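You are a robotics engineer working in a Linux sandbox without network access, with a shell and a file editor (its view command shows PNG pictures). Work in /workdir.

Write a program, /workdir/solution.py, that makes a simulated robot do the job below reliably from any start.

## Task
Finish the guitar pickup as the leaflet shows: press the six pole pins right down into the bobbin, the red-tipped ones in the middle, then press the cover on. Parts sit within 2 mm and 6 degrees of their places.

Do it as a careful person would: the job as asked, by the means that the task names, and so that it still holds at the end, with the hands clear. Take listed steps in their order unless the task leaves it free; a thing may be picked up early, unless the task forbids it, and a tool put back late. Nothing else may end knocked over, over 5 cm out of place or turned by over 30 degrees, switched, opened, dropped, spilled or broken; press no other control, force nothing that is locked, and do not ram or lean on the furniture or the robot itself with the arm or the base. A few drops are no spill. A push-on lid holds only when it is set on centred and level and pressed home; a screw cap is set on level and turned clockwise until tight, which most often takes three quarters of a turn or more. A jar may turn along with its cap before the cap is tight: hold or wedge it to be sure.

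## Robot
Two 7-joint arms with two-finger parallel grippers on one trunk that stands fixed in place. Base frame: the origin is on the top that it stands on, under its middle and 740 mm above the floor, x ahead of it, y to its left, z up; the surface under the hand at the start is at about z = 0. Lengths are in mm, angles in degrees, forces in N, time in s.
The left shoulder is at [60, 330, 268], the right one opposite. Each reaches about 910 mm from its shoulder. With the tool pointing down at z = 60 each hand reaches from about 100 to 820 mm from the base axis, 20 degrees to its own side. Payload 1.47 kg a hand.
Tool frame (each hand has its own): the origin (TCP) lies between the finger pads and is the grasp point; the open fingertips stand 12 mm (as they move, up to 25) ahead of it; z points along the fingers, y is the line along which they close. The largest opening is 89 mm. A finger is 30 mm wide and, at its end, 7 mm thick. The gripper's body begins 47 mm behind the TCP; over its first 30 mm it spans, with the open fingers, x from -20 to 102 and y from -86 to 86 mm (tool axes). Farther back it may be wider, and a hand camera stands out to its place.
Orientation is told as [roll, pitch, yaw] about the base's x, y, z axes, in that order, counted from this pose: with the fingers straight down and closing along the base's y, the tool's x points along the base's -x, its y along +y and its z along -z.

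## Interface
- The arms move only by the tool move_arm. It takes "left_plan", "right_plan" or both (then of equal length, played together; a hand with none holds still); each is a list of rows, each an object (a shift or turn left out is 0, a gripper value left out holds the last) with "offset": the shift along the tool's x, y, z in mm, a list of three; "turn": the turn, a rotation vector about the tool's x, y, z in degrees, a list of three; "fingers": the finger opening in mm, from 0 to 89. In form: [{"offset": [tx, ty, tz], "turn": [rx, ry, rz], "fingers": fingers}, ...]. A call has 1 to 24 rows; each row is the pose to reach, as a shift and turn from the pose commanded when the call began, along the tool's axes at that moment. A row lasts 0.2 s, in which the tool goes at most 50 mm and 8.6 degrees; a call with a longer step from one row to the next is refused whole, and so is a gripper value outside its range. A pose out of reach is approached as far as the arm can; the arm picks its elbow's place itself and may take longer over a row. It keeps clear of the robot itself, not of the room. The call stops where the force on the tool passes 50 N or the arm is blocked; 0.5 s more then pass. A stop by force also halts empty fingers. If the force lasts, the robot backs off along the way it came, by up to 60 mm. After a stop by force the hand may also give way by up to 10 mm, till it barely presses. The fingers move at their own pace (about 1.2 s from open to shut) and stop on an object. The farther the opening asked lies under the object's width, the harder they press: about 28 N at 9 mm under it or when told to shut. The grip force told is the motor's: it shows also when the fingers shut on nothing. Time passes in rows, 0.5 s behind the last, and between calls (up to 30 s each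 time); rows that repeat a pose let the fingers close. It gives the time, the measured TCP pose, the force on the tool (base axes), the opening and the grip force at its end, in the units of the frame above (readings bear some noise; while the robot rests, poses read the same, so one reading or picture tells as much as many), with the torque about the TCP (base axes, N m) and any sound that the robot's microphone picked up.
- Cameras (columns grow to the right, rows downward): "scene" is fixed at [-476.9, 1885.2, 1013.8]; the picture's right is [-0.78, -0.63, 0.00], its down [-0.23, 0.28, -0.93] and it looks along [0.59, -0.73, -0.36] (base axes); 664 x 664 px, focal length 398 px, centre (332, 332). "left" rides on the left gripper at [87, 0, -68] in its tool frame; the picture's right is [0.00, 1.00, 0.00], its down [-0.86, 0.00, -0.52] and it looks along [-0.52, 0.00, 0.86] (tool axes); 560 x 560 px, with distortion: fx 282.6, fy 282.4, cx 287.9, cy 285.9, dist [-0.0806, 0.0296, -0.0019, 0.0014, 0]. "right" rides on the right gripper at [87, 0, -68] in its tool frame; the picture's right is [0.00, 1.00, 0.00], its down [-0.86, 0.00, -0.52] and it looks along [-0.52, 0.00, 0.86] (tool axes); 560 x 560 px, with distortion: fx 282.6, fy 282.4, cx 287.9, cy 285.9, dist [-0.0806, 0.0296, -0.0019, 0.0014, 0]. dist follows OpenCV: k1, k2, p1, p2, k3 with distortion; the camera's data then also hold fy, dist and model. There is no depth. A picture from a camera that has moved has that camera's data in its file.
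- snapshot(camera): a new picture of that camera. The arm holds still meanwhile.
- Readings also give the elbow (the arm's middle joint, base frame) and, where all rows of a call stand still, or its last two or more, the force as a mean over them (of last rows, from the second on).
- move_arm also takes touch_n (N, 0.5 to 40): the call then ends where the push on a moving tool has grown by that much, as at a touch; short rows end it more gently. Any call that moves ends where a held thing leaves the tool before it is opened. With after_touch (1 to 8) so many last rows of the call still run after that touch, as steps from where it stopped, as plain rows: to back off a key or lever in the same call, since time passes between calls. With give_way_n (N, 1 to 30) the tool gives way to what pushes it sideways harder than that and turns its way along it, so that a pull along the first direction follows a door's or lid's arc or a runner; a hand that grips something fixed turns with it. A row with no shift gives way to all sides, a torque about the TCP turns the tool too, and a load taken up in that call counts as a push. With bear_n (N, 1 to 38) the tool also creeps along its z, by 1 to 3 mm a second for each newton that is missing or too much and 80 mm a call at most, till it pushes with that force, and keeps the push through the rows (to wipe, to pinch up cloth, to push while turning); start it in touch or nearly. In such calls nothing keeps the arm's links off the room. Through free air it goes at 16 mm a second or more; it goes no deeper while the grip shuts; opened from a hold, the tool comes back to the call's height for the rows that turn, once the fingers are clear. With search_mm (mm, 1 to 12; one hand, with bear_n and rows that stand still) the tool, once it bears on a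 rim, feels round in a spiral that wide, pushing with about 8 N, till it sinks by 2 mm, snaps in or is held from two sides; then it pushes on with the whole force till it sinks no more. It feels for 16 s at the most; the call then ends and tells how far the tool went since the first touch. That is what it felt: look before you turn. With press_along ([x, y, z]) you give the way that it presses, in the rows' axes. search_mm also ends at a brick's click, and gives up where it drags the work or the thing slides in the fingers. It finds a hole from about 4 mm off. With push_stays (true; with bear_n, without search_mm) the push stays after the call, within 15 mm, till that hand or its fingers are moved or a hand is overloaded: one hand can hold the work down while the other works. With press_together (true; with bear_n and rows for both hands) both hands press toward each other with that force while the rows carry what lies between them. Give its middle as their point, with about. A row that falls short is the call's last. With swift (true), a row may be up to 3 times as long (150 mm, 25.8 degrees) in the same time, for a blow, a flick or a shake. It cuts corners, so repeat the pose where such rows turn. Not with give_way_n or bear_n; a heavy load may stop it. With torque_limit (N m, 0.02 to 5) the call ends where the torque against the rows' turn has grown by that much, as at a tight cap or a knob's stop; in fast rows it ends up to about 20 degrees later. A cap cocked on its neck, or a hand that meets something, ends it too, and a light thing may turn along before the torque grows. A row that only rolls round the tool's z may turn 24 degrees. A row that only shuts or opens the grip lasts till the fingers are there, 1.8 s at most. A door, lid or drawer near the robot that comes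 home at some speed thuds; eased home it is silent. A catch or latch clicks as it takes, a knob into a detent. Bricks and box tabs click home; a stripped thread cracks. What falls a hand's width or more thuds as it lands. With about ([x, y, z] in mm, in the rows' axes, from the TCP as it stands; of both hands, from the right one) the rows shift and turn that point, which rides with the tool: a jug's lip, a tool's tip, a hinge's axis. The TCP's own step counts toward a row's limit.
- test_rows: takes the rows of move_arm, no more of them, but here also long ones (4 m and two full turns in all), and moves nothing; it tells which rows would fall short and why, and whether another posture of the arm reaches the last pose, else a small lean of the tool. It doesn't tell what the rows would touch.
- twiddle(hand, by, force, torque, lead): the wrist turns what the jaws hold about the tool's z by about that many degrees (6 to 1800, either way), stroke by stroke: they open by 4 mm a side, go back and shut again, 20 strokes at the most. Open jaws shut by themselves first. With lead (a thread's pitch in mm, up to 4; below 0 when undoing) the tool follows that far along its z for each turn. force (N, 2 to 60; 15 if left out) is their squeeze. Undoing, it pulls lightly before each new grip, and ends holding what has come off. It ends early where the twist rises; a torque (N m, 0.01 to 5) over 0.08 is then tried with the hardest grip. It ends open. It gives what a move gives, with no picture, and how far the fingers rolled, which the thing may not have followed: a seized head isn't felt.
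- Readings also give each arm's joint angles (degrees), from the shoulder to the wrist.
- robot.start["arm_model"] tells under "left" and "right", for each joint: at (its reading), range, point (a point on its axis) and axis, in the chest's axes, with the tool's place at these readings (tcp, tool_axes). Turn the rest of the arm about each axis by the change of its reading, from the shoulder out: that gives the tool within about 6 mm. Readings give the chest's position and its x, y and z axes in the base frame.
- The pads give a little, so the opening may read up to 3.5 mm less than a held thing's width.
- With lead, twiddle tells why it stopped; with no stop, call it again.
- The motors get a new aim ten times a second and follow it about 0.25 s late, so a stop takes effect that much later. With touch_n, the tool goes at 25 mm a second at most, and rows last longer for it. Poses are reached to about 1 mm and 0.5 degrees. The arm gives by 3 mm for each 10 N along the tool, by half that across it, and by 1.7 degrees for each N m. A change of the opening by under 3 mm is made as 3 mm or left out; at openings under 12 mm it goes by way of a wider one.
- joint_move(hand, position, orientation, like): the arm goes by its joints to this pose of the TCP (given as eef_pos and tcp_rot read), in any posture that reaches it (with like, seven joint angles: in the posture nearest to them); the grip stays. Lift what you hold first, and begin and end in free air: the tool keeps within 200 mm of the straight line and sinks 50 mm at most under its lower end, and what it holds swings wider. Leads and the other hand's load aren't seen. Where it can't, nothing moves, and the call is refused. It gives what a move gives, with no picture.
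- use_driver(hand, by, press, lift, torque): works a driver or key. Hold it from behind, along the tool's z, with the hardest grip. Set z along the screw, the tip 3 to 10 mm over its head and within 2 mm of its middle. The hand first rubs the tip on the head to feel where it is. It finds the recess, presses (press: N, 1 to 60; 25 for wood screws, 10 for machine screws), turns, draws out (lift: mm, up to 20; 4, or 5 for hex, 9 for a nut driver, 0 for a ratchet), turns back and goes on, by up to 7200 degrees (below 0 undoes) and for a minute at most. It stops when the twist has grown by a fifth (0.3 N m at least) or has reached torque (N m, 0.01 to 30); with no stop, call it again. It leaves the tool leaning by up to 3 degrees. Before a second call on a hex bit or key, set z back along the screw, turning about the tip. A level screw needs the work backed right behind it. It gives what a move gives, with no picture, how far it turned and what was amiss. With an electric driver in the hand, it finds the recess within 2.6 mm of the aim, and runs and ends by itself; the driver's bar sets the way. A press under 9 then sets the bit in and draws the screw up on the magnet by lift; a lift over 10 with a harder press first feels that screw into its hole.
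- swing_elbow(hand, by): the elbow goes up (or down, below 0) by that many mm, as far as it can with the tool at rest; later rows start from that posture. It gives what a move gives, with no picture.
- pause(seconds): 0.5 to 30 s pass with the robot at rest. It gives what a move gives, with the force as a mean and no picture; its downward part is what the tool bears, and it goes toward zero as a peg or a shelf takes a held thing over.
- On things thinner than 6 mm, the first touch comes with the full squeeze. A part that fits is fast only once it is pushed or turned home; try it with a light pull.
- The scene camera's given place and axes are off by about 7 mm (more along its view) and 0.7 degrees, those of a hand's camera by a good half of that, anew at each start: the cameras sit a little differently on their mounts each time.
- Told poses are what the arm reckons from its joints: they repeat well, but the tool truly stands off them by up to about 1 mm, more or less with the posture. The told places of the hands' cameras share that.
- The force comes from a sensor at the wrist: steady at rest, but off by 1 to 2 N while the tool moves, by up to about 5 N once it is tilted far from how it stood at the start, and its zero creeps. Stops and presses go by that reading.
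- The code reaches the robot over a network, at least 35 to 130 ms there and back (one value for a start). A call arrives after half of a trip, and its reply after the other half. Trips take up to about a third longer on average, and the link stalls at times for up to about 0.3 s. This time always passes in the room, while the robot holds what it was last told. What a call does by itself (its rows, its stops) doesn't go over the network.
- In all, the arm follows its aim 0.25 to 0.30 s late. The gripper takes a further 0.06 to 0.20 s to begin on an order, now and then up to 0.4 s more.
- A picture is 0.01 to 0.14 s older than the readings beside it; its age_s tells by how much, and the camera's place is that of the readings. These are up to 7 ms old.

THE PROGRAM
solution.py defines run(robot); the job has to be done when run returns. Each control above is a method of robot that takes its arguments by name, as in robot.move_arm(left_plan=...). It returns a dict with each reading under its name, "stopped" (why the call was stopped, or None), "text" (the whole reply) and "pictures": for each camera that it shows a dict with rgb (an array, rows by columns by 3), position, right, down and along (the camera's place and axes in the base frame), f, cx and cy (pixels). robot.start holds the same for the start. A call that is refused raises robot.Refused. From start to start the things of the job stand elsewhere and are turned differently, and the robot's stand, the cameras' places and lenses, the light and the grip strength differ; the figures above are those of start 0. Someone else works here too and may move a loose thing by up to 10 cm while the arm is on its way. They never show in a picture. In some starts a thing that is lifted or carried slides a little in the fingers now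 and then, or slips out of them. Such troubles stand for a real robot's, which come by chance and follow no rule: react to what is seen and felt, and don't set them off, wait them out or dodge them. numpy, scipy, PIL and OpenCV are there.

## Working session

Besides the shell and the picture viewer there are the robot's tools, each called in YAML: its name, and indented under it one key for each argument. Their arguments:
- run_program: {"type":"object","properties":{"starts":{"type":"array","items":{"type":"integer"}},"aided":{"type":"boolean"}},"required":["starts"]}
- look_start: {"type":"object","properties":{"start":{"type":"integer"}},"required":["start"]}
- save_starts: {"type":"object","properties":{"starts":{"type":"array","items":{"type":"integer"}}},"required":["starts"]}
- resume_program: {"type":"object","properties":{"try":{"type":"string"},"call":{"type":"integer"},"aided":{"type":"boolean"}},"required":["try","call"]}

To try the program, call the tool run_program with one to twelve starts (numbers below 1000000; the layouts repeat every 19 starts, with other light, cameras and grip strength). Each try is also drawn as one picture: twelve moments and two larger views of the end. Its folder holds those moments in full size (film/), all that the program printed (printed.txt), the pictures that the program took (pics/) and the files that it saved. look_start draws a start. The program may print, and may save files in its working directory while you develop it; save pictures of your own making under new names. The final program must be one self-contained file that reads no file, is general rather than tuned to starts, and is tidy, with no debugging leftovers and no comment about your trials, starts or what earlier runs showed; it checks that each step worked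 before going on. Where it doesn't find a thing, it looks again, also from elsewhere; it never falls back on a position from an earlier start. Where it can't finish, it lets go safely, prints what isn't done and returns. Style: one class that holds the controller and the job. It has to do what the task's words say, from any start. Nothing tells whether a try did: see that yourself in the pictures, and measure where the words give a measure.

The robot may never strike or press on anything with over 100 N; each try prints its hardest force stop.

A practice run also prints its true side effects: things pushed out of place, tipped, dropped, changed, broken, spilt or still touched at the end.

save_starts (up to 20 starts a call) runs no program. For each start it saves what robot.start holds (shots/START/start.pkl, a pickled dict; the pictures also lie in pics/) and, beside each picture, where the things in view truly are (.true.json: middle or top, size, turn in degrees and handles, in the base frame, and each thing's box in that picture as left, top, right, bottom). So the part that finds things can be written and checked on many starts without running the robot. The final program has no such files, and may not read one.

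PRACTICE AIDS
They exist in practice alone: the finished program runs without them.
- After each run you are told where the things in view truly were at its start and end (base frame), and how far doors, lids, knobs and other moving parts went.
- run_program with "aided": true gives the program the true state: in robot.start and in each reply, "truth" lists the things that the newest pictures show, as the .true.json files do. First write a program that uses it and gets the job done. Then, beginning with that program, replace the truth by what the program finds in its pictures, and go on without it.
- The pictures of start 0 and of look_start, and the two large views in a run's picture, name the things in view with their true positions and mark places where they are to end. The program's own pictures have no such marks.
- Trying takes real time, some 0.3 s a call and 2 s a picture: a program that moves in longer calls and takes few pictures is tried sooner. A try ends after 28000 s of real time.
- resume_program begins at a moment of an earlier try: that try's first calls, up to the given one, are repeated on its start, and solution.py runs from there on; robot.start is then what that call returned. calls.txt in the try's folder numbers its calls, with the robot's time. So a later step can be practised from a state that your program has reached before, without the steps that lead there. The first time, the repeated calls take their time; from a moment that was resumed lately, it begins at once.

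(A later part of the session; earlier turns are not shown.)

```bash
cd /workdir; wc -l src/*; cat src/a_head.py src/b_geo.py src/c_see.py
```

```text
   55 src/a_head.py
   30 src/b_geo.py
  102 src/c_see.py
  179 src/d_find.py
  200 src/e_arm.py
  136 src/f_look.py
  116 src/g_grasp.py
  262 src/h_job.py
   43 src/z_debug.py
 1123 total
"""Finish a guitar pickup: press six pole pins into the bobbin, then press the cover on.

Lengths are in mm, angles in degrees and forces in N, all in the robot's base frame.
A step that doesn't work raises RuntimeError; the job then looks at the scene anew.
"""
from itertools import chain, product
from types import SimpleNamespace as Thing

import cv2
import numpy as np
from scipy.optimize import least_squares
from scipy.spatial.transform import Rotation

UP = np.array([0.0, 0.0, 1.0])
DOWN = np.diag([-1.0, 1.0, -1.0])           # tool axes with the fingers straight down
MOUNT = np.array([86.6, 0.0, -68.0])        # hand camera, in the tool frame
FEET = np.array([[60, 330], [60, -330], [0, 0]])   # of the arms and of the mast
FINGER_ROW = 310                            # the fingers hide the picture from this row on
SAFE = 110.0                                # height of the fingertips on the way between places
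LEAN = 68.0                                 # tilt of the hand that takes a lying pin by its end
LEAN_YAW = 80.0                             # where it leans to: left, over the bare table
PARK = {"left": ([300, 540, 300], 60), "right": ([300, -540, 300], -60)}
TIP = 24.3                                  # fingertips ahead of the TCP, jaws nearly shut

BOARD = np.array([380.0, 170.0, 10.0])      # length, width and height of the parts
BLOCK = np.array([130.0, 70.0, 22.0])
BOBBIN = np.array([84.0, 22.0, 15.0])
HOLDER = np.array([70.0, 64.0, 8.0])
COVER = np.array([72.0, 20.0, 14.0])
COVER_HOME = 48.5                           # height of its top when it is pressed on
PIN_WIDTH = 6.0
PIN_LENGTH = {"plain": 17.0, "red": 19.0}
HOLDER_DEPTH = 5.0                          # of the holes that the pins stand in
HOLES = 10.4 * (np.arange(6) - 2.5)         # along the bobbin and the cover
ORDER = [(2, "red"), (3, "red"), (1, "plain"), (4, "plain"), (0, "plain"), (5, "plain")]
GREEN = np.array([-0.27, -0.06])            # tints (red over green, blue over both) in white light
STEEL = np.array([0.03, -0.06])


class PickupJob:
    """Controller of both arms and the job itself."""

    def __init__(self, robot):
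        self.robot, self.now = robot, robot.start
        self.model = robot.start["arm_model"]
        self.chest = np.array(robot.start["chest position"])
        self.mounts = {hand: np.zeros(6) for hand in PARK}
        self.casts = {hand: np.zeros(2, np.float32) for hand in PARK}
        self.calibrated, self.parked = set(), set()
        self.board = self.holder = self.block = self.cover = self.leaflet = None
        self.shapes = {}
        self.held = None
        self.pins_set = self.pins_home = 0
        self.cover_home = False

    # ------------------------------------------------------------------ geometry

    @staticmethod
    def turn(vector):
        return cv2.Rodrigues(np.radians(np.asarray(vector, float)))[0]

    @staticmethod
    def angles(rot):
        return Rotation.from_matrix(rot).as_rotvec(degrees=True)

    @staticmethod
    def heading(vector):
        return np.degrees(np.arctan2(vector[1], vector[0]))

    def attitude(self, yaw, tilt=0.0):
        """Tool axes; a positive tilt raises the camera's side of the hand."""
        return self.turn(UP * yaw) @ DOWN @ self.turn([0, tilt, 0])

    def box(self, place, top, yaw, size, **more):
        """An upright box, given by the middle of its top face."""
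        return Thing(top=np.array([place[0], place[1], top]), yaw=yaw, axes=self.turn(UP * yaw),
                     size=np.array(size, float), **more)

    @staticmethod
    def outside(box, points, flat=False):
        """Distance of points from a box (flat: from its outline), below zero inside it."""
        beyond = np.abs((points - box.top) @ box.axes + UP * box.size[2] / 2) - box.size / 2
        beyond = beyond[..., :2] if flat else beyond
        return np.linalg.norm(np.maximum(beyond, 0), axis=-1) + np.minimum(beyond.max(-1), 0)

    # ------------------------------------------------------------------ pictures

    def develop(self, hand, picture):
        """A picture as log brightness and two tints, with its camera's data."""
        red, green, blue = np.log(picture["rgb"].astype(np.float32) + 4).transpose(2, 0, 1)
        left, _, right = np.linalg.svd(np.array([picture[k] for k in ("right", "down", "along")]).T)
        return Thing(hand=hand, position=np.array(picture["position"]), axes=left @ right,
                     image=np.dstack([(red + green + blue) / 3, red - green, blue - (red + green) / 2]),
                     focal=np.array([picture["f"], picture["fy"]]), dist=picture["dist"],
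                     centre=np.array([picture["cx"], picture["cy"]]))

    def camera(self, view):
        """Place and axes of a view's camera, corrected for how it sits on its mount."""
        mount = self.mounts[view.hand]
        return view.position + view.axes @ mount[:3], view.axes @ self.turn(mount[3:])

    def project(self, view, points):
        position, axes = self.camera(view)
        ray = (points - position) @ axes
        x, y = np.moveaxis(np.clip(ray[..., :2] / np.maximum(ray[..., 2:], 1), -1.5, 1.5), -1, 0)
        k1, k2, p1, p2 = view.dist[:4]
        r2 = x * x + y * y
        gain = 1 + k1 * r2 + k2 * r2 * r2 + 2 * p1 * y + 2 * p2 * x
        return np.stack([x * gain + p2 * r2, y * gain + p1 * r2], -1) * view.focal + view.centre

    def sample(self, view, points):
        """Brightness, redness, blueness and visibility at a 2-D array of points in space."""
        pixels = self.project(view, points).astype(np.float32)
        values = cv2.remap(view.image, pixels, None, cv2.INTER_LINEAR, borderMode=cv2.BORDER_REPLICATE)
        seen = ((pixels > 1) & (pixels < [view.image.shape[1] - 2, FINGER_ROW])).all(-1)
        cast = self.casts[view.hand]
        return Thing(light=values[..., 0], red=values[..., 1] - cast[0], blue=values[..., 2] - cast[1],
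                     seen=seen, points=points)

    def plan(self, view, centre, axes, size, step):
        """The picture redrawn to scale on the plane through centre along the first two axes."""
        u, v = np.meshgrid(*(np.arange(-round(s / 2 / step), round(s / 2 / step) + 1) * step for s in size))
        return self.sample(view, centre + u[..., None] * axes[:, 0] + v[..., None] * axes[:, 1])

    @staticmethod
    def morph(mask, operation, pixels):
        disc = cv2.getStructuringElement(cv2.MORPH_ELLIPSE, (pixels, pixels))
        return cv2.morphologyEx(mask.astype(np.uint8), operation, disc).astype(bool)

    @staticmethod
    def patches(mask, least):
        """The connected parts of a mask with at least so many pixels, the largest first."""
        _, labels, stats, _ = cv2.connectedComponentsWithStats(mask.astype(np.uint8), connectivity=4)
        areas = stats[1:, cv2.CC_STAT_AREA]
        return [labels == i + 1 for i in np.argsort(-areas) if areas[i] >= least]

    def enclose(self, points, height):
        """The smallest box round some level points, with its first axis along the longer side."""
        place, (length, width), yaw = cv2.minAreaRect(points[:, :2].astype(np.float32))
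        if length < width:
            length, width, yaw = width, length, yaw + 90
        return self.box(place, points[0, 2], yaw, [length, width, height])

    def fit_edges(self, view, box, tint, inset=0.25):
        """Move a box until its top edges lie where tint(sample) falls most steeply; None if they don't."""
        for reach in (7.0, 2.5):
            half = box.size[:2] / 2 - inset
            spots, normals = [], []
            for axis, sign in product((0, 1), (-1, 1)):
                normal, side = sign * np.eye(3)[axis], np.eye(3)[1 - axis]
                for along in np.linspace(-0.8, 0.8, 14) * half[1 - axis]:
                    spots.append(box.axes @ (normal * half[axis] + side * along))
                    normals.append(box.axes @ normal)
            spots, normals = np.array(spots), np.array(normals)
            steps = np.arange(-reach - 3, reach + 3.1, 0.25)
            strip = self.sample(view, box.top + spots[:, None] + normals[:, None] * steps[:, None])
            fall = -np.gradient(cv2.GaussianBlur(tint(strip), (13, 1), 2), axis=1)
            peak = np.where(np.abs(steps) <= reach, fall, -np.inf).argmax(1)
            weight = np.maximum(fall, 0) * (np.abs(steps - steps[peak, None]) <= 2)
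            good = strip.seen.all(1) & (weight.sum(1) > 0.06)
            if good.reshape(4, -1).sum(1).min() < 4:
                return None
            found = (weight @ steps)[good] / weight[good].sum(1)
            model = np.c_[normals[:, :2], np.radians(np.cross(spots, normals)[:, 2]), (spots * normals).sum(1) / 50][good]
            fit = least_squares(lambda x: model @ x - found, np.zeros(4), loss="cauchy", f_scale=reach / 8)
            box = self.box(box.top[:2] + fit.x[:2], box.top[2], box.yaw + fit.x[2], box.size)
        box.scale = 1 + fit.x[3] / 50
        return box if np.median(np.abs(fit.fun)) < 0.8 else None

    def find_holes(self, view, top, axes, reach):
        """The best row of six dark holes near top on a plane: its score and the holes' places."""
        step = 0.25
        sheet = self.plan(view, top, axes, (64 + 2 * reach, 12 + 2 * reach), step)
        light = np.exp(sheet.light)
        u, v = np.meshgrid(np.arange(-124, 125) * step, np.arange(-20, 21) * step)
        row = np.clip(np.hypot(np.abs(u[..., None] - HOLES).min(-1), v) - 2.8, 0, 1).astype(np.float32)
        _, score, _, corner = cv2.minMaxLoc(cv2.matchTemplate(light, row, cv2.TM_CCOEFF_NORMED))
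        single = cv2.matchTemplate(light, row[:, :41], cv2.TM_CCOEFF_NORMED)
        holes = []
        for along in HOLES:
            left, above = (max(0, round(c) - 8) for c in (corner[0] + (along - HOLES[0]) / step, corner[1]))
            window = single[above:above + 17, left:left + 17]
            weight = np.maximum(window - window.max() + 0.05, 0)
            places = sheet.points[above + 20:, left + 20:][:window.shape[0], :window.shape[1]]
            holes.append(np.tensordot(weight, places, 2) / weight.sum())
        return score * sheet.seen.all(), np.array(holes)
```

```bash
cd /workdir; cat src/d_find.py src/e_arm.py
```

```text
    # ------------------------------------------------------------------ finding things

    @staticmethod
    def steeliness(sheet):
        """A tint that is the same on the green mat and on wood, but higher on steel and red."""
        return 0.56 * sheet.red + 0.83 * sheet.blue

    def creaminess(self, sheet):
        return sheet.light + 3 * self.steeliness(sheet)

    @staticmethod
    def stand_out(values, allowed, blur, pixels):
        """How far each allowed pixel rises over surroundings that are so many pixels wide."""
        values = cv2.GaussianBlur(values, (0, 0), blur)
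        disc = cv2.getStructuringElement(cv2.MORPH_ELLIPSE, (pixels, pixels))
        floor = cv2.dilate(cv2.erode(np.where(allowed, values, np.float32(9)), disc), disc)
        return np.where(allowed, values - floor, 0)

    def table_plan(self, view, height, step):
        """What a view shows of the level plane at that height."""
        position, _ = self.camera(view)
        span = min(2.0 * (position[2] - height), 800)
        return self.plan(view, np.array([*position[:2], height]), np.eye(3), (span, span), step)

    def in_sight(self, view, sheet):
        """Where a plan shows the table or what lies on it, not the robot's feet or the leaflet."""
        free = sheet.seen.copy()
        for foot in FEET:
            free &= np.linalg.norm(sheet.points[..., :2] - foot, axis=-1) > 110
        if self.leaflet:
            eye, ends = ((p - self.leaflet.top) @ self.leaflet.axes for p in (self.camera(view)[0], sheet.points))
            share = (eye[2] - 8) / np.maximum(eye[2] - ends[..., 2], 1e-6)
            free &= (share > 1) | (np.abs(eye[0] + (ends[..., 0] - eye[0]) * share) > self.leaflet.size[0] / 2)
        return free

    def find_board(self, view):
        sheet = self.table_plan(view, BOARD[2], 1.0)
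        green = self.morph(sheet.seen & (sheet.red < -0.13) & (sheet.blue < 0.07), cv2.MORPH_OPEN, 9)
        parts = self.patches(green, 1500)
        if not parts:
            return None
        green = np.any(parts, axis=0)
        self.casts[view.hand] += 0.7 * (np.median([sheet.red[green], sheet.blue[green]], axis=1) - GREEN)
        rough = self.enclose(sheet.points[green], BOARD[2])
        if np.abs(rough.size - BOARD).max() > 25:
            return None
        rough = self.box(rough.top, BOARD[2], rough.yaw % 180, BOARD)
        return self.fit_edges(view, rough, lambda strip: -strip.red, inset=2.0)

    def find_block(self, view):
        """The blue block under the bobbin, to a few mm."""
        sheet = self.table_plan(view, BOARD[2] + BLOCK[2], 1.0)
        blue = cv2.GaussianBlur(self.steeliness(sheet), (0, 0), 1.2) > -0.1
        blue &= (sheet.red < 0.08) & self.in_sight(view, sheet)
        parts = self.patches(self.morph(blue, cv2.MORPH_OPEN, 15), 3000)
        found = [self.enclose(sheet.points[part], BLOCK[2]) for part in parts]
        found = [box for box in found if (np.abs(box.size - BLOCK - [6, 6, 0]) < 16).all()]
        if not found:
            return None
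        best = min(found, key=lambda box: self.outside(self.board, box.top, flat=True))
        return self.box(best.top, best.top[2], best.yaw, BLOCK)

    def find_leaflet(self, view):
        """The leaflet as a slab that leans back from its foot, with its third axis out of its face."""
        sheet = self.table_plan(view, 0.0, 2.0)
        pale = sheet.seen & (self.steeliness(sheet) > -0.1) & (sheet.red < 0.12)
        pale &= (self.outside(self.block, sheet.points, flat=True) > 15) & (sheet.points[..., 0] > self.board.top[0])
        parts = self.patches(self.morph(self.morph(pale, cv2.MORPH_CLOSE, 3), cv2.MORPH_OPEN, 13), 1000)
        if not parts:
            return None
        part = pale & self.morph(parts[0], cv2.MORPH_DILATE, 13)
        hull = cv2.convexHull(sheet.points[part][:, :2].astype(np.float32), clockwise=False)
        corners = cv2.approxPolyDP(hull, 5, True)[:, 0].astype(float)
        sides = np.roll(corners, -1, axis=0) - corners
        foot = sides[:, 1].argmin()
        axes = self.turn(UP * self.heading(sides[foot])) @ self.turn([59, 0, 0])
        middle = np.array([*corners[foot] + sides[foot] / 2, 0]) + 160 * axes[:, 1]
        return Thing(top=middle, axes=axes, size=np.array([np.linalg.norm(sides[foot]) + 30, 340, 150]))

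    def find_cover(self, view):
        """The outline of the cream cover, to a few mm."""
        sheet = self.table_plan(view, BOARD[2] + COVER[2] / 2, 1.0)
        rise = self.stand_out(self.creaminess(sheet), self.in_sight(view, sheet), 0.8, 33)
        off_colour = cv2.GaussianBlur(np.hypot(sheet.red - 0.04, 0.6 * (sheet.blue + 0.17)), (0, 0), 1)
        for level in (0.6, 0.45, 0.35, 0.25):
            cream = self.morph((rise > level) & (off_colour < 0.125), cv2.MORPH_OPEN, 3)
            for part in self.patches(cream, 450):
                box = self.enclose(sheet.points[part], COVER[2])
                if 65 < box.size[0] < 90 and 10 < box.size[1] < 36:
                    return box
        return None

    def lift_to(self, view, points, height):
        """Slide points along their lines of sight to another height."""
        eye = self.camera(view)[0]
        return eye + (points - eye) * (eye[2] - height) / (eye[2] - points[..., 2:])

    def covered_by(self, view, sheet, box, margin):
        """Where a plan shows a box, grown by a margin."""
        corners = box.top + (np.array(list(product((-0.5, 0.5), (-0.5, 0.5), (-1, 0))))
                             * (box.size + [2 * margin, 2 * margin, 0])) @ box.axes.T
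        origin, step = sheet.points[0, 0], sheet.points[0, 1, 0] - sheet.points[0, 0, 0]
        pixels = (self.lift_to(view, corners, origin[2]) - origin)[:, :2] / step
        hull = cv2.convexHull(pixels.round().astype(np.int32))
        return cv2.fillConvexPoly(np.zeros(sheet.seen.shape, np.uint8), hull, 1) > 0

    def find_pins(self, view):
        """All loose pins that a view shows, as boxes with their kind and how they lie."""
        step = 0.5
        sheet = self.table_plan(view, BOARD[2] + PIN_WIDTH / 2, step)
        free = self.in_sight(view, sheet)
        for box in filter(None, (self.bobbin(), self.cover)):
            free &= ~self.covered_by(view, sheet, box, 1.5)
        places = [(self.steeliness(sheet), free & ~self.covered_by(view, sheet, self.block, 1.0), 2.8)]
        if self.outside(self.block, self.camera(view)[0], flat=True) < 0:
            places.append((-sheet.blue, free & self.covered_by(view, sheet, self.block, -1.0), 4.6))
        pins = []
        for tint, allowed, least_width in places:
            rise = self.stand_out(tint, allowed, 0.7 / step, 25)
            for part in self.patches(self.morph(rise > 0.075, cv2.MORPH_OPEN, 5), 50):
                core = self.morph(part, cv2.MORPH_DILATE, 5) & (rise > 0.55 * np.percentile(rise[part], 70))
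                pins.append(self.read_pin(view, sheet, self.patches(core, 1)[0], least_width))
        return list(filter(None, pins))

    def read_pin(self, view, sheet, part, least_width):
        """The pin that a patch of a plan shows, or None where it isn't one."""
        points, tints = sheet.points[part], np.c_[sheet.red[part], sheet.blue[part]]
        capped = tints @ [1, 0.45] > 0.19
        kind = "red" if capped.sum() > 14 else "plain"
        middle = points.mean(0)
        along, across = np.linalg.svd(points - middle, full_matrices=False)[2][:2]
        ends = np.percentile((points - middle) @ along, [1, 99])
        length, width = np.ptp(ends) + 0.5, np.std((points - middle) @ across) * 12 ** 0.5
        if not least_width < width < 9 or length > 27:
            return None
        if length < 12:
            shade = np.median(sheet.light[self.morph(part, cv2.MORPH_DILATE, 25)]) - np.median(sheet.light[part])
            empty_hole = kind == "plain" and shade > 0.48
            return None if empty_hole else self.standing_pin(view, middle, kind)
        if capped.all() or np.abs(np.median(tints[~capped], axis=0) - STEEL).max() > 0.19:
            return None
        if kind == "red" and (points[capped].mean(0) - middle) @ along < 0:
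            along, ends = -along, -ends
        middle = self.come_to_rest(view, middle + along * ends.mean(), PIN_WIDTH / 2)
        return self.box(middle, middle[2] + PIN_WIDTH / 2, self.heading(along),
                        [PIN_LENGTH[kind], PIN_WIDTH, PIN_WIDTH], kind=kind, standing=False)

    def standing_pin(self, view, spot, kind):
        """The pin whose top a round spot is: in the holder, or on its end right under the camera."""
        top = self.lift_to(view, spot, self.holder.top[2] - HOLDER_DEPTH + PIN_LENGTH[kind])
        if np.linalg.norm(self.holder_holes()[:, :2] - top[:2], axis=1).min() > 4:
            top = self.come_to_rest(view, spot, PIN_LENGTH[kind])
            if np.linalg.norm((self.camera(view)[0] - top)[:2]) > 30 or self.floor(top) > self.holder.top[2]:
                return None
        return self.box(top, top[2], self.holder.yaw, [PIN_WIDTH, PIN_WIDTH, PIN_LENGTH[kind]],
                        kind=kind, standing=True)

    def come_to_rest(self, view, point, height):
        """The lowest place on a line of sight that lies so high over what is under it."""
        for level in [0.0] + [box.top[2] for box in self.stands()]:
            place = self.lift_to(view, point, level + height)
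            if self.floor(place) <= level:
                return place
        return place

    def holder_holes(self):
        return self.holder.top + np.array(list(product((-24, 0, 24), (-16, 16), [0]))) @ self.holder.axes.T

    def bobbin(self):
        return self.box(self.block.top, self.block.top[2] + BOBBIN[2], self.block.yaw, BOBBIN)

    def stands(self):
        """The things that others may rest on."""
        return [self.board, self.holder, self.block, self.bobbin()]

    def floor(self, place):
        """The height of what a thing at this place rests on."""
        return max((box.top[2] for box in self.stands() if self.outside(box, place, flat=True) < 1), default=0.0)

    # ------------------------------------------------------------------ the arms' reach and room

    def linkage(self, hand, joints):
        """Tool place, tool axes, joint axes and joint places for these joint angles."""
        model = self.model[hand]
        rot, shift, axes, points = np.eye(3), self.chest, [], []
        for axis, point, by in zip(np.array(model["axis"]), np.array(model["point"]), joints - model["at"]):
            axes.append(rot @ axis)
            points.append(rot @ point + shift)
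            step = self.turn(axis * by)
            shift, rot = shift + rot @ (point - step @ point), rot @ step
        return rot @ model["tcp"] + shift, rot @ np.array(model["tool_axes"]).T, np.array(axes), np.array(points)

    def strain(self, hand, joints):
        """How awkward a posture is, the slope of that, and its least room to a joint limit."""
        low, high = np.array(self.model[hand]["range"]).T
        excess = np.maximum(0, joints - high + 22) - np.maximum(0, low + 22 - joints)
        weight = np.array([0, 0, 1 / 60, 0, 1 / 200, 0, 0]) ** 2
        return (excess @ excess / 64 + weight @ joints ** 2, excess / 64 + weight * joints,
                min((joints - low).min(), (high - joints).min()))

    def solve(self, hand, position, rot, joints):
        """Inverse kinematics that spends the spare joint on keeping off the limits."""
        for count in range(50):
            reached, axes_now, axes, points = self.linkage(hand, joints)
            miss = np.r_[(position - reached) / 300, np.radians(self.angles(rot @ axes_now.T))]
            jacobian = np.vstack([np.cross(axes, reached - points).T / 300, axes.T])
            step = np.degrees(jacobian.T @ np.linalg.solve(jacobian @ jacobian.T + 1e-4 * np.eye(6), miss))
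            if count < 40:
                spare = np.linalg.svd(jacobian)[2][-1]
                near, far = (self.strain(hand, q)[1] @ spare for q in (joints, joints + spare))
                step -= 0.7 * spare * np.clip(near / max(far - near, 3e-4), -8, 8)
            joints = joints + step * min(1, 20 / max(np.abs(step).max(), 1e-9))
            if np.abs(step).max() < 0.1:
                break
        strain, _, room = self.strain(hand, joints)
        return strain if room > 4 and np.linalg.norm(miss) < 0.004 else np.inf, joints

    def posture(self, hand, position, rot):
        """The strain (infinite if out of reach) and joint angles of an easy posture for a pose."""
        side = 1 if hand == "left" else -1
        bearing = -side * self.heading(position - 247 * rot[:, 2] - self.chest - self.model[hand]["point"][0])
        roll = (bearing + side * (self.heading(rot[:, 1]) - 90)) % 360 - 180
        best = (np.inf, None)
        for swing in (0, -50, 50):
            start = np.array([bearing - swing, 0, swing, 130, 0, 50, roll])
            best = min(best, self.solve(hand, position, rot, start), key=lambda found: found[0])
            if best[0] < 2:
                break
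        return best

    @staticmethod
    def fingertip(opening):
        """How far the fingertips stand ahead of the TCP; they swing back as the jaws open."""
        return TIP - 63 + np.sqrt(63 ** 2 - max(opening / 2 - 7.5, 0) ** 2)

    def hand_shape(self, opening):
        """Points on the surface of the hand, in the tool frame."""
        key = round(opening)
        if key not in self.shapes:
            tip, pad = self.fingertip(key), key / 2
            fingers = [((-15, pad, tip - 32), (15, pad + 7.2, tip), 3),
                       ((-8.5, pad + 7.2, tip - 32), (8.5, pad + 13.5, tip - 7.5), 4),
                       ((-15, pad, -47), (15, pad + 28, tip - 32), 10)]
            body = [((-20, 0, -77), (102, 86, -47), 20), ((-35, 0, -110), (115, 45, -77), 25),
                    ((-50, 0, -290), (50, 50, -110), 40)]
            half = []
            for low, high, step in fingers + body:
                grid = np.array(list(product(*(np.linspace(a, b, int((b - a) / step) + 2) for a, b in zip(low, high)))))
                half.append(grid[((grid == low) | (grid == high)).any(1)])
            self.shapes[key] = np.vstack([np.vstack(half), np.vstack(half) * [1, -1, 1]])
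        return self.shapes[key]

    def room(self, position, rot, opening, boxes):
        """The least distance between the hand and some boxes."""
        points = position + self.hand_shape(opening) @ rot.T
        return min((self.outside(box, points).min() for box in boxes if box), default=np.inf)

    def obstacles(self, floor, pins=()):
        """All that rises over a floor; every hole of the holder counts as taken."""
        rack = [self.box(hole, hole[2] - HOLDER_DEPTH + PIN_LENGTH["red"], self.holder.yaw, [6.5, 6.5, 14])
                for hole in self.holder_holes()]
        boxes = [*self.stands(), *rack, *pins, self.cover, self.leaflet]
        return [box for box in boxes if box and box.top[2] > floor + 1]

    # ------------------------------------------------------------------ moving

    def pose(self, hand):
        rot = Rotation.from_euler("xyz", self.now[hand + "_tcp_rot"], degrees=True).as_matrix()
        return np.array(self.now[hand + "_eef_pos"]), rot @ DOWN

    def opening(self, hand):
        return self.now[hand + "_opening"]

    def check_hold(self):
        if self.held and abs(self.opening(self.held.hand) - self.held.width) > 3:
            name, self.held = self.held.name, None
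            raise RuntimeError(f"the {name} left the fingers")

    def send(self, hand, rows, **options):
        """Run some rows; whether they were stopped early."""
        self.now = self.robot.move_arm(**{hand + "_plan": rows}, **options)
        if self.held and "held thing left" in (self.now["stopped"] or ""):
            self.now = self.robot.pause(seconds=0.6)
        self.check_hold()
        return bool(self.now["stopped"])

    def go(self, hand, position, rot=None, step=35.0, **options):
        """Move the tool along a straight line; whether it was stopped on the way."""
        while True:
            here, axes = self.pose(hand)
            shift = (position - here) @ axes
            twist = np.zeros(3) if rot is None else self.angles(axes.T @ rot)
            count = int(max(np.linalg.norm(shift) / step, np.linalg.norm(twist) / 7)) + 1
            rows = [{"offset": (shift * (i + 1) / count).tolist(), "turn": (twist * (i + 1) / count).tolist()}
                    for i in range(min(count, 23))]
            stopped = self.send(hand, rows + rows[-1:], **options)
            if stopped or count <= 23:
                return stopped
            if np.linalg.norm(self.pose(hand)[0] - here) < step and np.linalg.norm(twist) < 7:
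                raise RuntimeError("the arm doesn't get there")

    def settle(self, hand, position, rot):
        """Work off the small sideways error that a move leaves."""
        for _ in range(4):
            if np.linalg.norm((self.pose(hand)[0] - position)[:2]) < 0.35:
                break
            self.go(hand, position, rot)

    def grip(self, hand, opening):
        if abs(self.opening(hand) - opening) > 1.2:
            self.send(hand, [{"fingers": float(opening)}])

    def bear(self, hand, force, rows, **options):
        """Push straight down with a force, giving way to the sides."""
        down = (-UP @ self.pose(hand)[1]).tolist()
        self.send(hand, [{}] * rows, bear_n=force, press_along=down, **(options or {"give_way_n": 1}))

    def lowest(self, position, rot):
        return (position + self.hand_shape(14) @ rot.T)[:, 2].min()

    def raised(self, position, rot, height=SAFE):
        return position + UP * max(0.0, height - self.lowest(position, rot))

    def lift(self, hand):
        here, rot = self.pose(hand)
        if self.lowest(here, rot) < SAFE - 5:
            self.go(hand, self.raised(here, rot), step=20)

    def swing(self, hand, position, rot, joints):
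        self.now = self.robot.joint_move(
            hand=hand, position=np.asarray(position, float).tolist(), like=joints.tolist(),
            orientation=Rotation.from_matrix(rot @ DOWN).as_euler("xyz", degrees=True).tolist())
        self.check_hold()
        if np.linalg.norm(self.pose(hand)[0] - position) > 6:
            raise RuntimeError("the arm was stopped on its way")

    def way_is_free(self, hand, start, end):
        poses = [self.linkage(hand, start + (end - start) * share)[:2] for share in np.linspace(0.1, 0.9, 9)]
        return all(self.lowest(*pose) > 80 and self.room(*pose, 30, [self.leaflet]) > 8 for pose in poses)

    def travel(self, hand, position, rot):
        """Go by the joints to a pose in free air, with the other arm out of the way."""
        for other in sorted(set(PARK) - self.parked - {hand}):
            self.park(other)
        self.parked.discard(hand)
        self.cross(hand, position, rot)

    def cross(self, hand, position, rot):
        self.lift(hand)
        strain, joints = self.posture(hand, position, rot)
        if strain == np.inf:
            raise RuntimeError("a pose is out of reach")
        if not self.way_is_free(hand, np.array(self.now[hand + "_joint angles"]), joints):
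            for place, axes in (self.pose(hand), (position, rot)):
                high = np.array([min(place[0], 300), place[1], 300])
                strain, between = self.posture(hand, high, axes)
                if strain < np.inf and place[2] < 280:
                    self.swing(hand, high, axes, between)
        self.swing(hand, position, rot, joints)

    def park(self, hand):
        position, yaw = PARK[hand]
        self.cross(hand, np.array(position, float), self.attitude(yaw))
        self.parked.add(hand)

    def descend(self, hand, position, rot, gap):
        """Come down to a pose that is gap under where the hand stops, feeling for surprises."""
        hover = position + UP * gap
        self.go(hand, self.raised(hover, rot, 78), rot)
        if self.go(hand, hover, rot, step=5, touch_n=6):
            raise RuntimeError("something is in the way of the hand")
        self.settle(hand, hover, rot)

    def feel(self, hand, position, force=2.0):
        """Creep to a place; how far over it the hand touched something (None if it didn't)."""
        if self.go(hand, position, step=1.2, touch_n=force):
            return self.pose(hand)[0][2] - position[2]
        return None
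```

```bash
cd /workdir; cat src/f_look.py src/g_grasp.py
```

```text
    # ------------------------------------------------------------------ looking

    def look(self, hand, place, height, yaws=(), tilt=8.0):
        """A picture with the camera at a height over a place; None if the hand can't get there."""
        side = 1 if hand == "left" else -1
        for yaw in [*yaws, *(side * np.array([0, 30, 60, -30, 90, 180, 135, -60, -90]))]:
            rot = self.attitude(yaw, tilt)
            position = np.array([place[0], place[1], height]) - rot @ MOUNT
            if self.room(position, rot, 30, [self.leaflet]) > 15 and self.posture(hand, position, rot)[0] < 5:
                self.travel(hand, position, rot)
                return self.develop(hand, self.robot.snapshot(camera=hand)["pictures"][hand])
        return None

    def overviews(self):
        """Pictures of the whole table, from one place after another."""
        for place in ((240, -90), (240, -260), (260, 90), (330, -100), (170, -60)):
            view = self.look("left", place, 380)
            if view:
                yield view

    def survey(self):
        """Find the board, the block, the leaflet and the cover."""
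        for view in self.overviews():
            board = self.find_board(view)
            self.board = board or self.board
            block = board and self.find_block(view)
            if block:
                break
        else:
            raise RuntimeError("the board and the bobbin are not to be seen")
        self.keep_block(block)
        if not self.leaflet:
            self.leaflet = self.find_leaflet(self.look("left", (200, self.board.top[1]), 380, tilt=-14) or view)
        self.calibrate("left")
        self.board = self.find_board(view) or self.board
        ends = [self.box(self.board.top + sign * self.board.axes @ [130, 10, 0], BOARD[2] + HOLDER[2],
                         self.board.yaw, HOLDER) for sign in (1, -1)]
        self.holder = max(ends, key=lambda end: np.median(self.plan(view, end.top, end.axes, (50, 50), 2).red))
        self.note_cover(view)
        self.measure_block()

    def note_cover(self, view):
        cover = self.find_cover(view)
        self.cover = cover and self.box(cover.top, BOARD[2] + COVER[1], cover.yaw, [*cover.size[:2], 30])

    def keep_block(self, block):
        """Take a new pose of the block, keeping its ends named as they were."""
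        old = self.block.yaw if self.block else 0.0
        self.block = self.box(block.top, block.top[2], old + (block.yaw - old + 90) % 180 - 90, BLOCK)

    def calibrate(self, hand):
        """Find how a hand's camera sits on its mount, from views of the block all round."""
        if hand in self.calibrated:
            return
        shots = [(0, 220, 10), (90, 260, 4), (180, 220, 10), (270, 240, 16), (45, 300, 0)]
        views = [self.look(hand, self.block.top, height, [yaw, yaw + 30, yaw - 30], tilt) for yaw, height, tilt in shots]
        corners = np.array(list(product((-0.5, 0.5), (-0.5, 0.5), [0]))) * BLOCK
        guess = np.r_[np.zeros(6), self.block.top[:2], self.block.yaw]

        def misfit(x):
            self.mounts[hand] = x[:6]
            points = np.array([*x[6:8], self.block.top[2]]) + corners @ self.turn(UP * x[8]).T
            errors = [(self.project(view, points) - pixels).ravel() / 0.4 for view, pixels in seen]
            return np.concatenate([*errors, x[:3] / 3.5, x[3:6] / 0.35])

        self.mounts[hand] = np.zeros(6)
        for _ in range(2):
            seen = []
            for view in filter(None, views):
                block = self.find_block(view)
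                block = block and self.fit_edges(view, block, self.steeliness)
                if block:
                    self.keep_block(block)
                    seen.append((view, self.project(view, block.top + block.scale * corners @ self.block.axes.T)))
            fit = least_squares(misfit, guess)
            self.mounts[hand] = fit.x[:6]
        if len(seen) < 4 or np.sqrt(np.mean(fit.fun ** 2)) > 1.8:
            self.mounts[hand] = np.zeros(6)
            raise RuntimeError("the views of the block don't agree")
        self.calibrated.add(hand)

    def measure_block(self, yaws=()):
        """Measure the block from straight above; the picture that it was measured in."""
        for height in (232, 232, 232, 232):
            view = self.look("left", self.block.top, height, yaws)
            block = view and self.find_block(view)
            if not block:
                block = next(filter(None, map(self.find_block, self.overviews())), None)
            elif np.linalg.norm((block.top - self.camera(view)[0])[:2]) < 20:
                block = self.fit_edges(view, block, self.steeliness)
                if block:
                    self.keep_block(block)
                    return view
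            if block:
                self.keep_block(block)
        raise RuntimeError("the block can't be measured")

    def hand_for(self, place):
        """The left hand where it reaches down to a place with ease, else the one that does it better."""
        def strain(hand):
            return min(self.posture(hand, np.array([place[0], place[1], 30]), self.attitude(yaw))[0] for yaw in (60, 240))
        hand = "left" if strain("left") < 3 else min(PARK, key=strain)
        self.calibrate(hand)
        return hand

    def free_spot(self):
        """A place on the bare table, left of the board, where parts are laid down to be taken anew."""
        rot = self.attitude(LEAN_YAW, LEAN)
        spots = [np.array([x, y, 0.0]) for y in (260, 300, 340, 380) for x in (345, 320)]

        def margin(spot):
            return min(self.outside(self.board, spot) - 60, self.room(spot + UP * 30, rot, 30, [self.leaflet]) - 30,
                       self.room(spot + UP * 30, self.attitude(LEAN_YAW), 30, [self.leaflet]) - 30, 0)
        return max(spots, key=margin)

    def locate_pin(self, kind, first=None):
        """Look for a pin of that kind: the pin seen from close by, the other pins and the hand for it."""
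        middle, spot = self.board.top, self.free_spot()
        places = [(self.holder.top, 270), (spot, 270), (self.block.top, 232),
                  *((middle + [x, y, 0], 300) for y in (120, -80, -260, 300) for x in (70, -70))]
        for place, height in ([(first, None)] if first is not None else []) + places:
            rough = [place]
            if height:
                view = self.look("left", place, height)
                if view and place is self.holder.top:
                    self.holder = self.fit_edges(view, self.holder, lambda strip: strip.red) or self.holder
                pins = [pin for pin in (self.find_pins(view) if view else []) if pin.kind == kind]
                rough = [pin.top for pin in sorted(pins, key=lambda pin: not pin.standing)]
            for top in rough:
                hand = self.hand_for(top)
                close = self.look(hand, top, top[2] + 170, [LEAN_YAW] if first is not None else [])
                pins = sorted(self.find_pins(close) if close else [], key=lambda pin: np.linalg.norm(pin.top - top))
                if pins and pins[0].kind == kind and np.linalg.norm((pins[0].top - top)[:2]) < 25:
                    return pins[0], pins[1:], hand
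        raise RuntimeError(f"no {kind} pin is to be seen")

    # ------------------------------------------------------------------ taking and laying down

    def grip_at(self, point, rot, opening, cost, **more):
        """A way to take something, with a point of the fingers (tool frame: contact) put at a place."""
        contact = more.pop("contact", [0, 0, self.fingertip(opening)])
        return Thing(position=point - rot @ contact, rot=rot, opening=opening, cost=cost, **more)

    def flat_grips(self, pin):
        """Ways to take a lying pin from above: by its sides or its ends, askew or off centre if need be."""
        length, floor = pin.size[0], pin.top - UP * (PIN_WIDTH - 1.3)
        for turned, width, depth, skews, reach in ((0, PIN_WIDTH, length, (0, -11, 11, -22, 22), 18),
                                                   (90, length, PIN_WIDTH, (0, -9, 9), 12)):
            for skew, play, slide, flip in product(skews, (7, 3.5), range(-reach, reach + 1, 3), (0, 180)):
                rot = self.attitude(pin.yaw + turned + skew + flip)
                opening = width * np.cos(np.radians(skew)) + depth * np.sin(np.radians(abs(skew))) + play
                cost = 0.04 * abs(slide) + 0.05 * abs(skew) + turned / 150 + (7 - play) / 7
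                yield self.grip_at(floor + slide * rot[:, 0], rot, opening, cost, width=width, skew=skew)

    def leaning_grips(self, pin):
        """Ways to take a lying pin by its upper end with the corners of the fingers."""
        for flip in (0,) if pin.kind == "red" else (0, 180):
            if abs((pin.yaw + flip - LEAN_YAW + 180) % 360 - 180) < 30:
                upward = self.turn(UP * (pin.yaw + flip))[:, 0]
                corner = pin.top + upward * (pin.size[0] / 2 - 5) - UP * (PIN_WIDTH - 1.3)
                yield self.grip_at(corner, self.attitude(pin.yaw + flip, LEAN), 14, 0, contact=[-15, 0, TIP],
                                   width=PIN_WIDTH, upward=upward)

    def upright_grips(self, pin):
        for yaw in (0, 90, 180, 270):
            yield self.grip_at(pin.top - UP * 6, self.attitude(pin.yaw + yaw), 14, 0, width=PIN_WIDTH)

    def best_grip(self, hand, grips, boxes, least):
        """The grip with the most room and the least cost that the arm can reach."""
        grips = list(grips)
        near = [box for box in boxes if grips and self.outside(box, grips[0].position) < 300]
        for grip in grips:
            grip.room = self.room(grip.position, grip.rot, grip.opening, near)
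        grips = sorted((grip for grip in grips if grip.room >= least), key=lambda grip: grip.cost - min(grip.room, 3))
        rated = []
        for grip in grips[:24]:
            strain = max(self.posture(hand, position, grip.rot)[0]
                         for position in (grip.position, self.raised(grip.position, grip.rot)))
            if strain < 1:
                return grip
            rated.append((strain / 4 + grip.cost - min(grip.room, 3), grip))
        rating, grip = min(rated, key=lambda pair: pair[0], default=(np.inf, None))
        return grip if rating < np.inf else None

    def take(self, hand, grip, name, to_floor):
        """Shut the fingers on a part; to_floor, they first feel for what it lies on. The TCP's pose then."""
        self.travel(hand, self.raised(grip.position, grip.rot), grip.rot)
        self.grip(hand, grip.opening)
        self.descend(hand, grip.position, grip.rot, 10)
        early = self.feel(hand, grip.position - UP * (3.0 if to_floor else 0.0))
        if early is not None and early > (4.8 if to_floor else 2.0):
            raise RuntimeError(f"the fingers met something beside the {name}")
        self.send(hand, [{"fingers": max(0.0, grip.width - 10)}])
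        self.send(hand, [{}])
        if abs(self.opening(hand) - grip.width) > 2.5:
            self.send(hand, [{"fingers": float(grip.opening)}])
            raise RuntimeError(f"the fingers didn't get the {name}")
        self.held = Thing(name=name, hand=hand, width=self.opening(hand))
        return self.pose(hand)

    def release(self, by):
        held, self.held = self.held, None
        self.send(held.hand, [{"fingers": min(89.0, held.width + by)}])

    def lay_down(self, yaws, tilt=0.0):
        """Lay the held part on the free spot; the place where it then lies."""
        hand, spot = self.held.hand, self.free_spot()
        for yaw in [*yaws, *(LEAN_YAW + np.array([0, 180, 90, -90]))]:
            rot = self.attitude(yaw, tilt)
            position = spot - rot @ self.held.middle
            position -= UP * self.lowest(position, rot)
            if self.room(position, rot, 30, [self.leaflet]) > 10 and max(
                    self.posture(hand, p, rot)[0] for p in (position, self.raised(position, rot))) < 6:
                break
        self.travel(hand, self.raised(position, rot), rot)
        self.go(hand, position + UP * 32, rot)
        self.feel(hand, position - UP * 2)
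        if self.held.name == "cover":
            self.bear(hand, 3, 5)
        self.release(9)
        self.go(hand, self.pose(hand)[0] + UP * 20, step=8)
        self.lift(hand)
        return spot

    def shove_block(self, hand, pin, others):
        """Slide the block a little, so that the fingers get at a pin that lies close to it."""
        block, plans = self.block, []
        for distance, yaw in product((18, 32), block.yaw + np.array([0, 90, 180, 270])):
            way = self.turn(UP * yaw)[:, 0]
            self.block = self.box(block.top + way * distance, block.top[2], block.yaw, BLOCK)
            rim = self.block.top + np.array(list(product(np.linspace(-0.5, 0.5, 27), np.linspace(-0.5, 0.5, 15), [0]))) \
                * BLOCK @ block.axes.T
            gap = min(self.outside(box, rim, flat=True).min() for box in filter(None, (self.holder, self.cover, pin, *others)))
            if gap > 2 and self.outside(self.board, self.block.top, flat=True) < -25:
                grip = self.best_grip(hand, self.flat_grips(pin), self.obstacles(pin.top[2] - PIN_WIDTH, others), 1.0)
                if grip:
                    plans.append((grip.cost - min(grip.room, 3) + distance / 60, distance, yaw, way))
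        self.block = block
        for _, distance, yaw, way in sorted(plans, key=lambda plan: plan[0]):
            behind = block.top - way * (np.abs(way @ block.axes) @ BLOCK / 2 + 11) - UP * 6.5
            grips = [self.grip_at(behind, self.attitude(yaw + side), 0, 0) for side in (90, -90)]
            push = self.best_grip("left", grips, self.obstacles(BOARD[2]), 2.0)
            if push:
                self.travel("left", self.raised(push.position, push.rot), push.rot)
                self.grip("left", 0)
                self.descend("left", push.position, push.rot, 0)
                self.go("left", push.position + way * (distance + 4), step=3, touch_n=20)
                self.go("left", self.pose("left")[0] - way * 4)
                self.measure_block()
                return True
        return False
```

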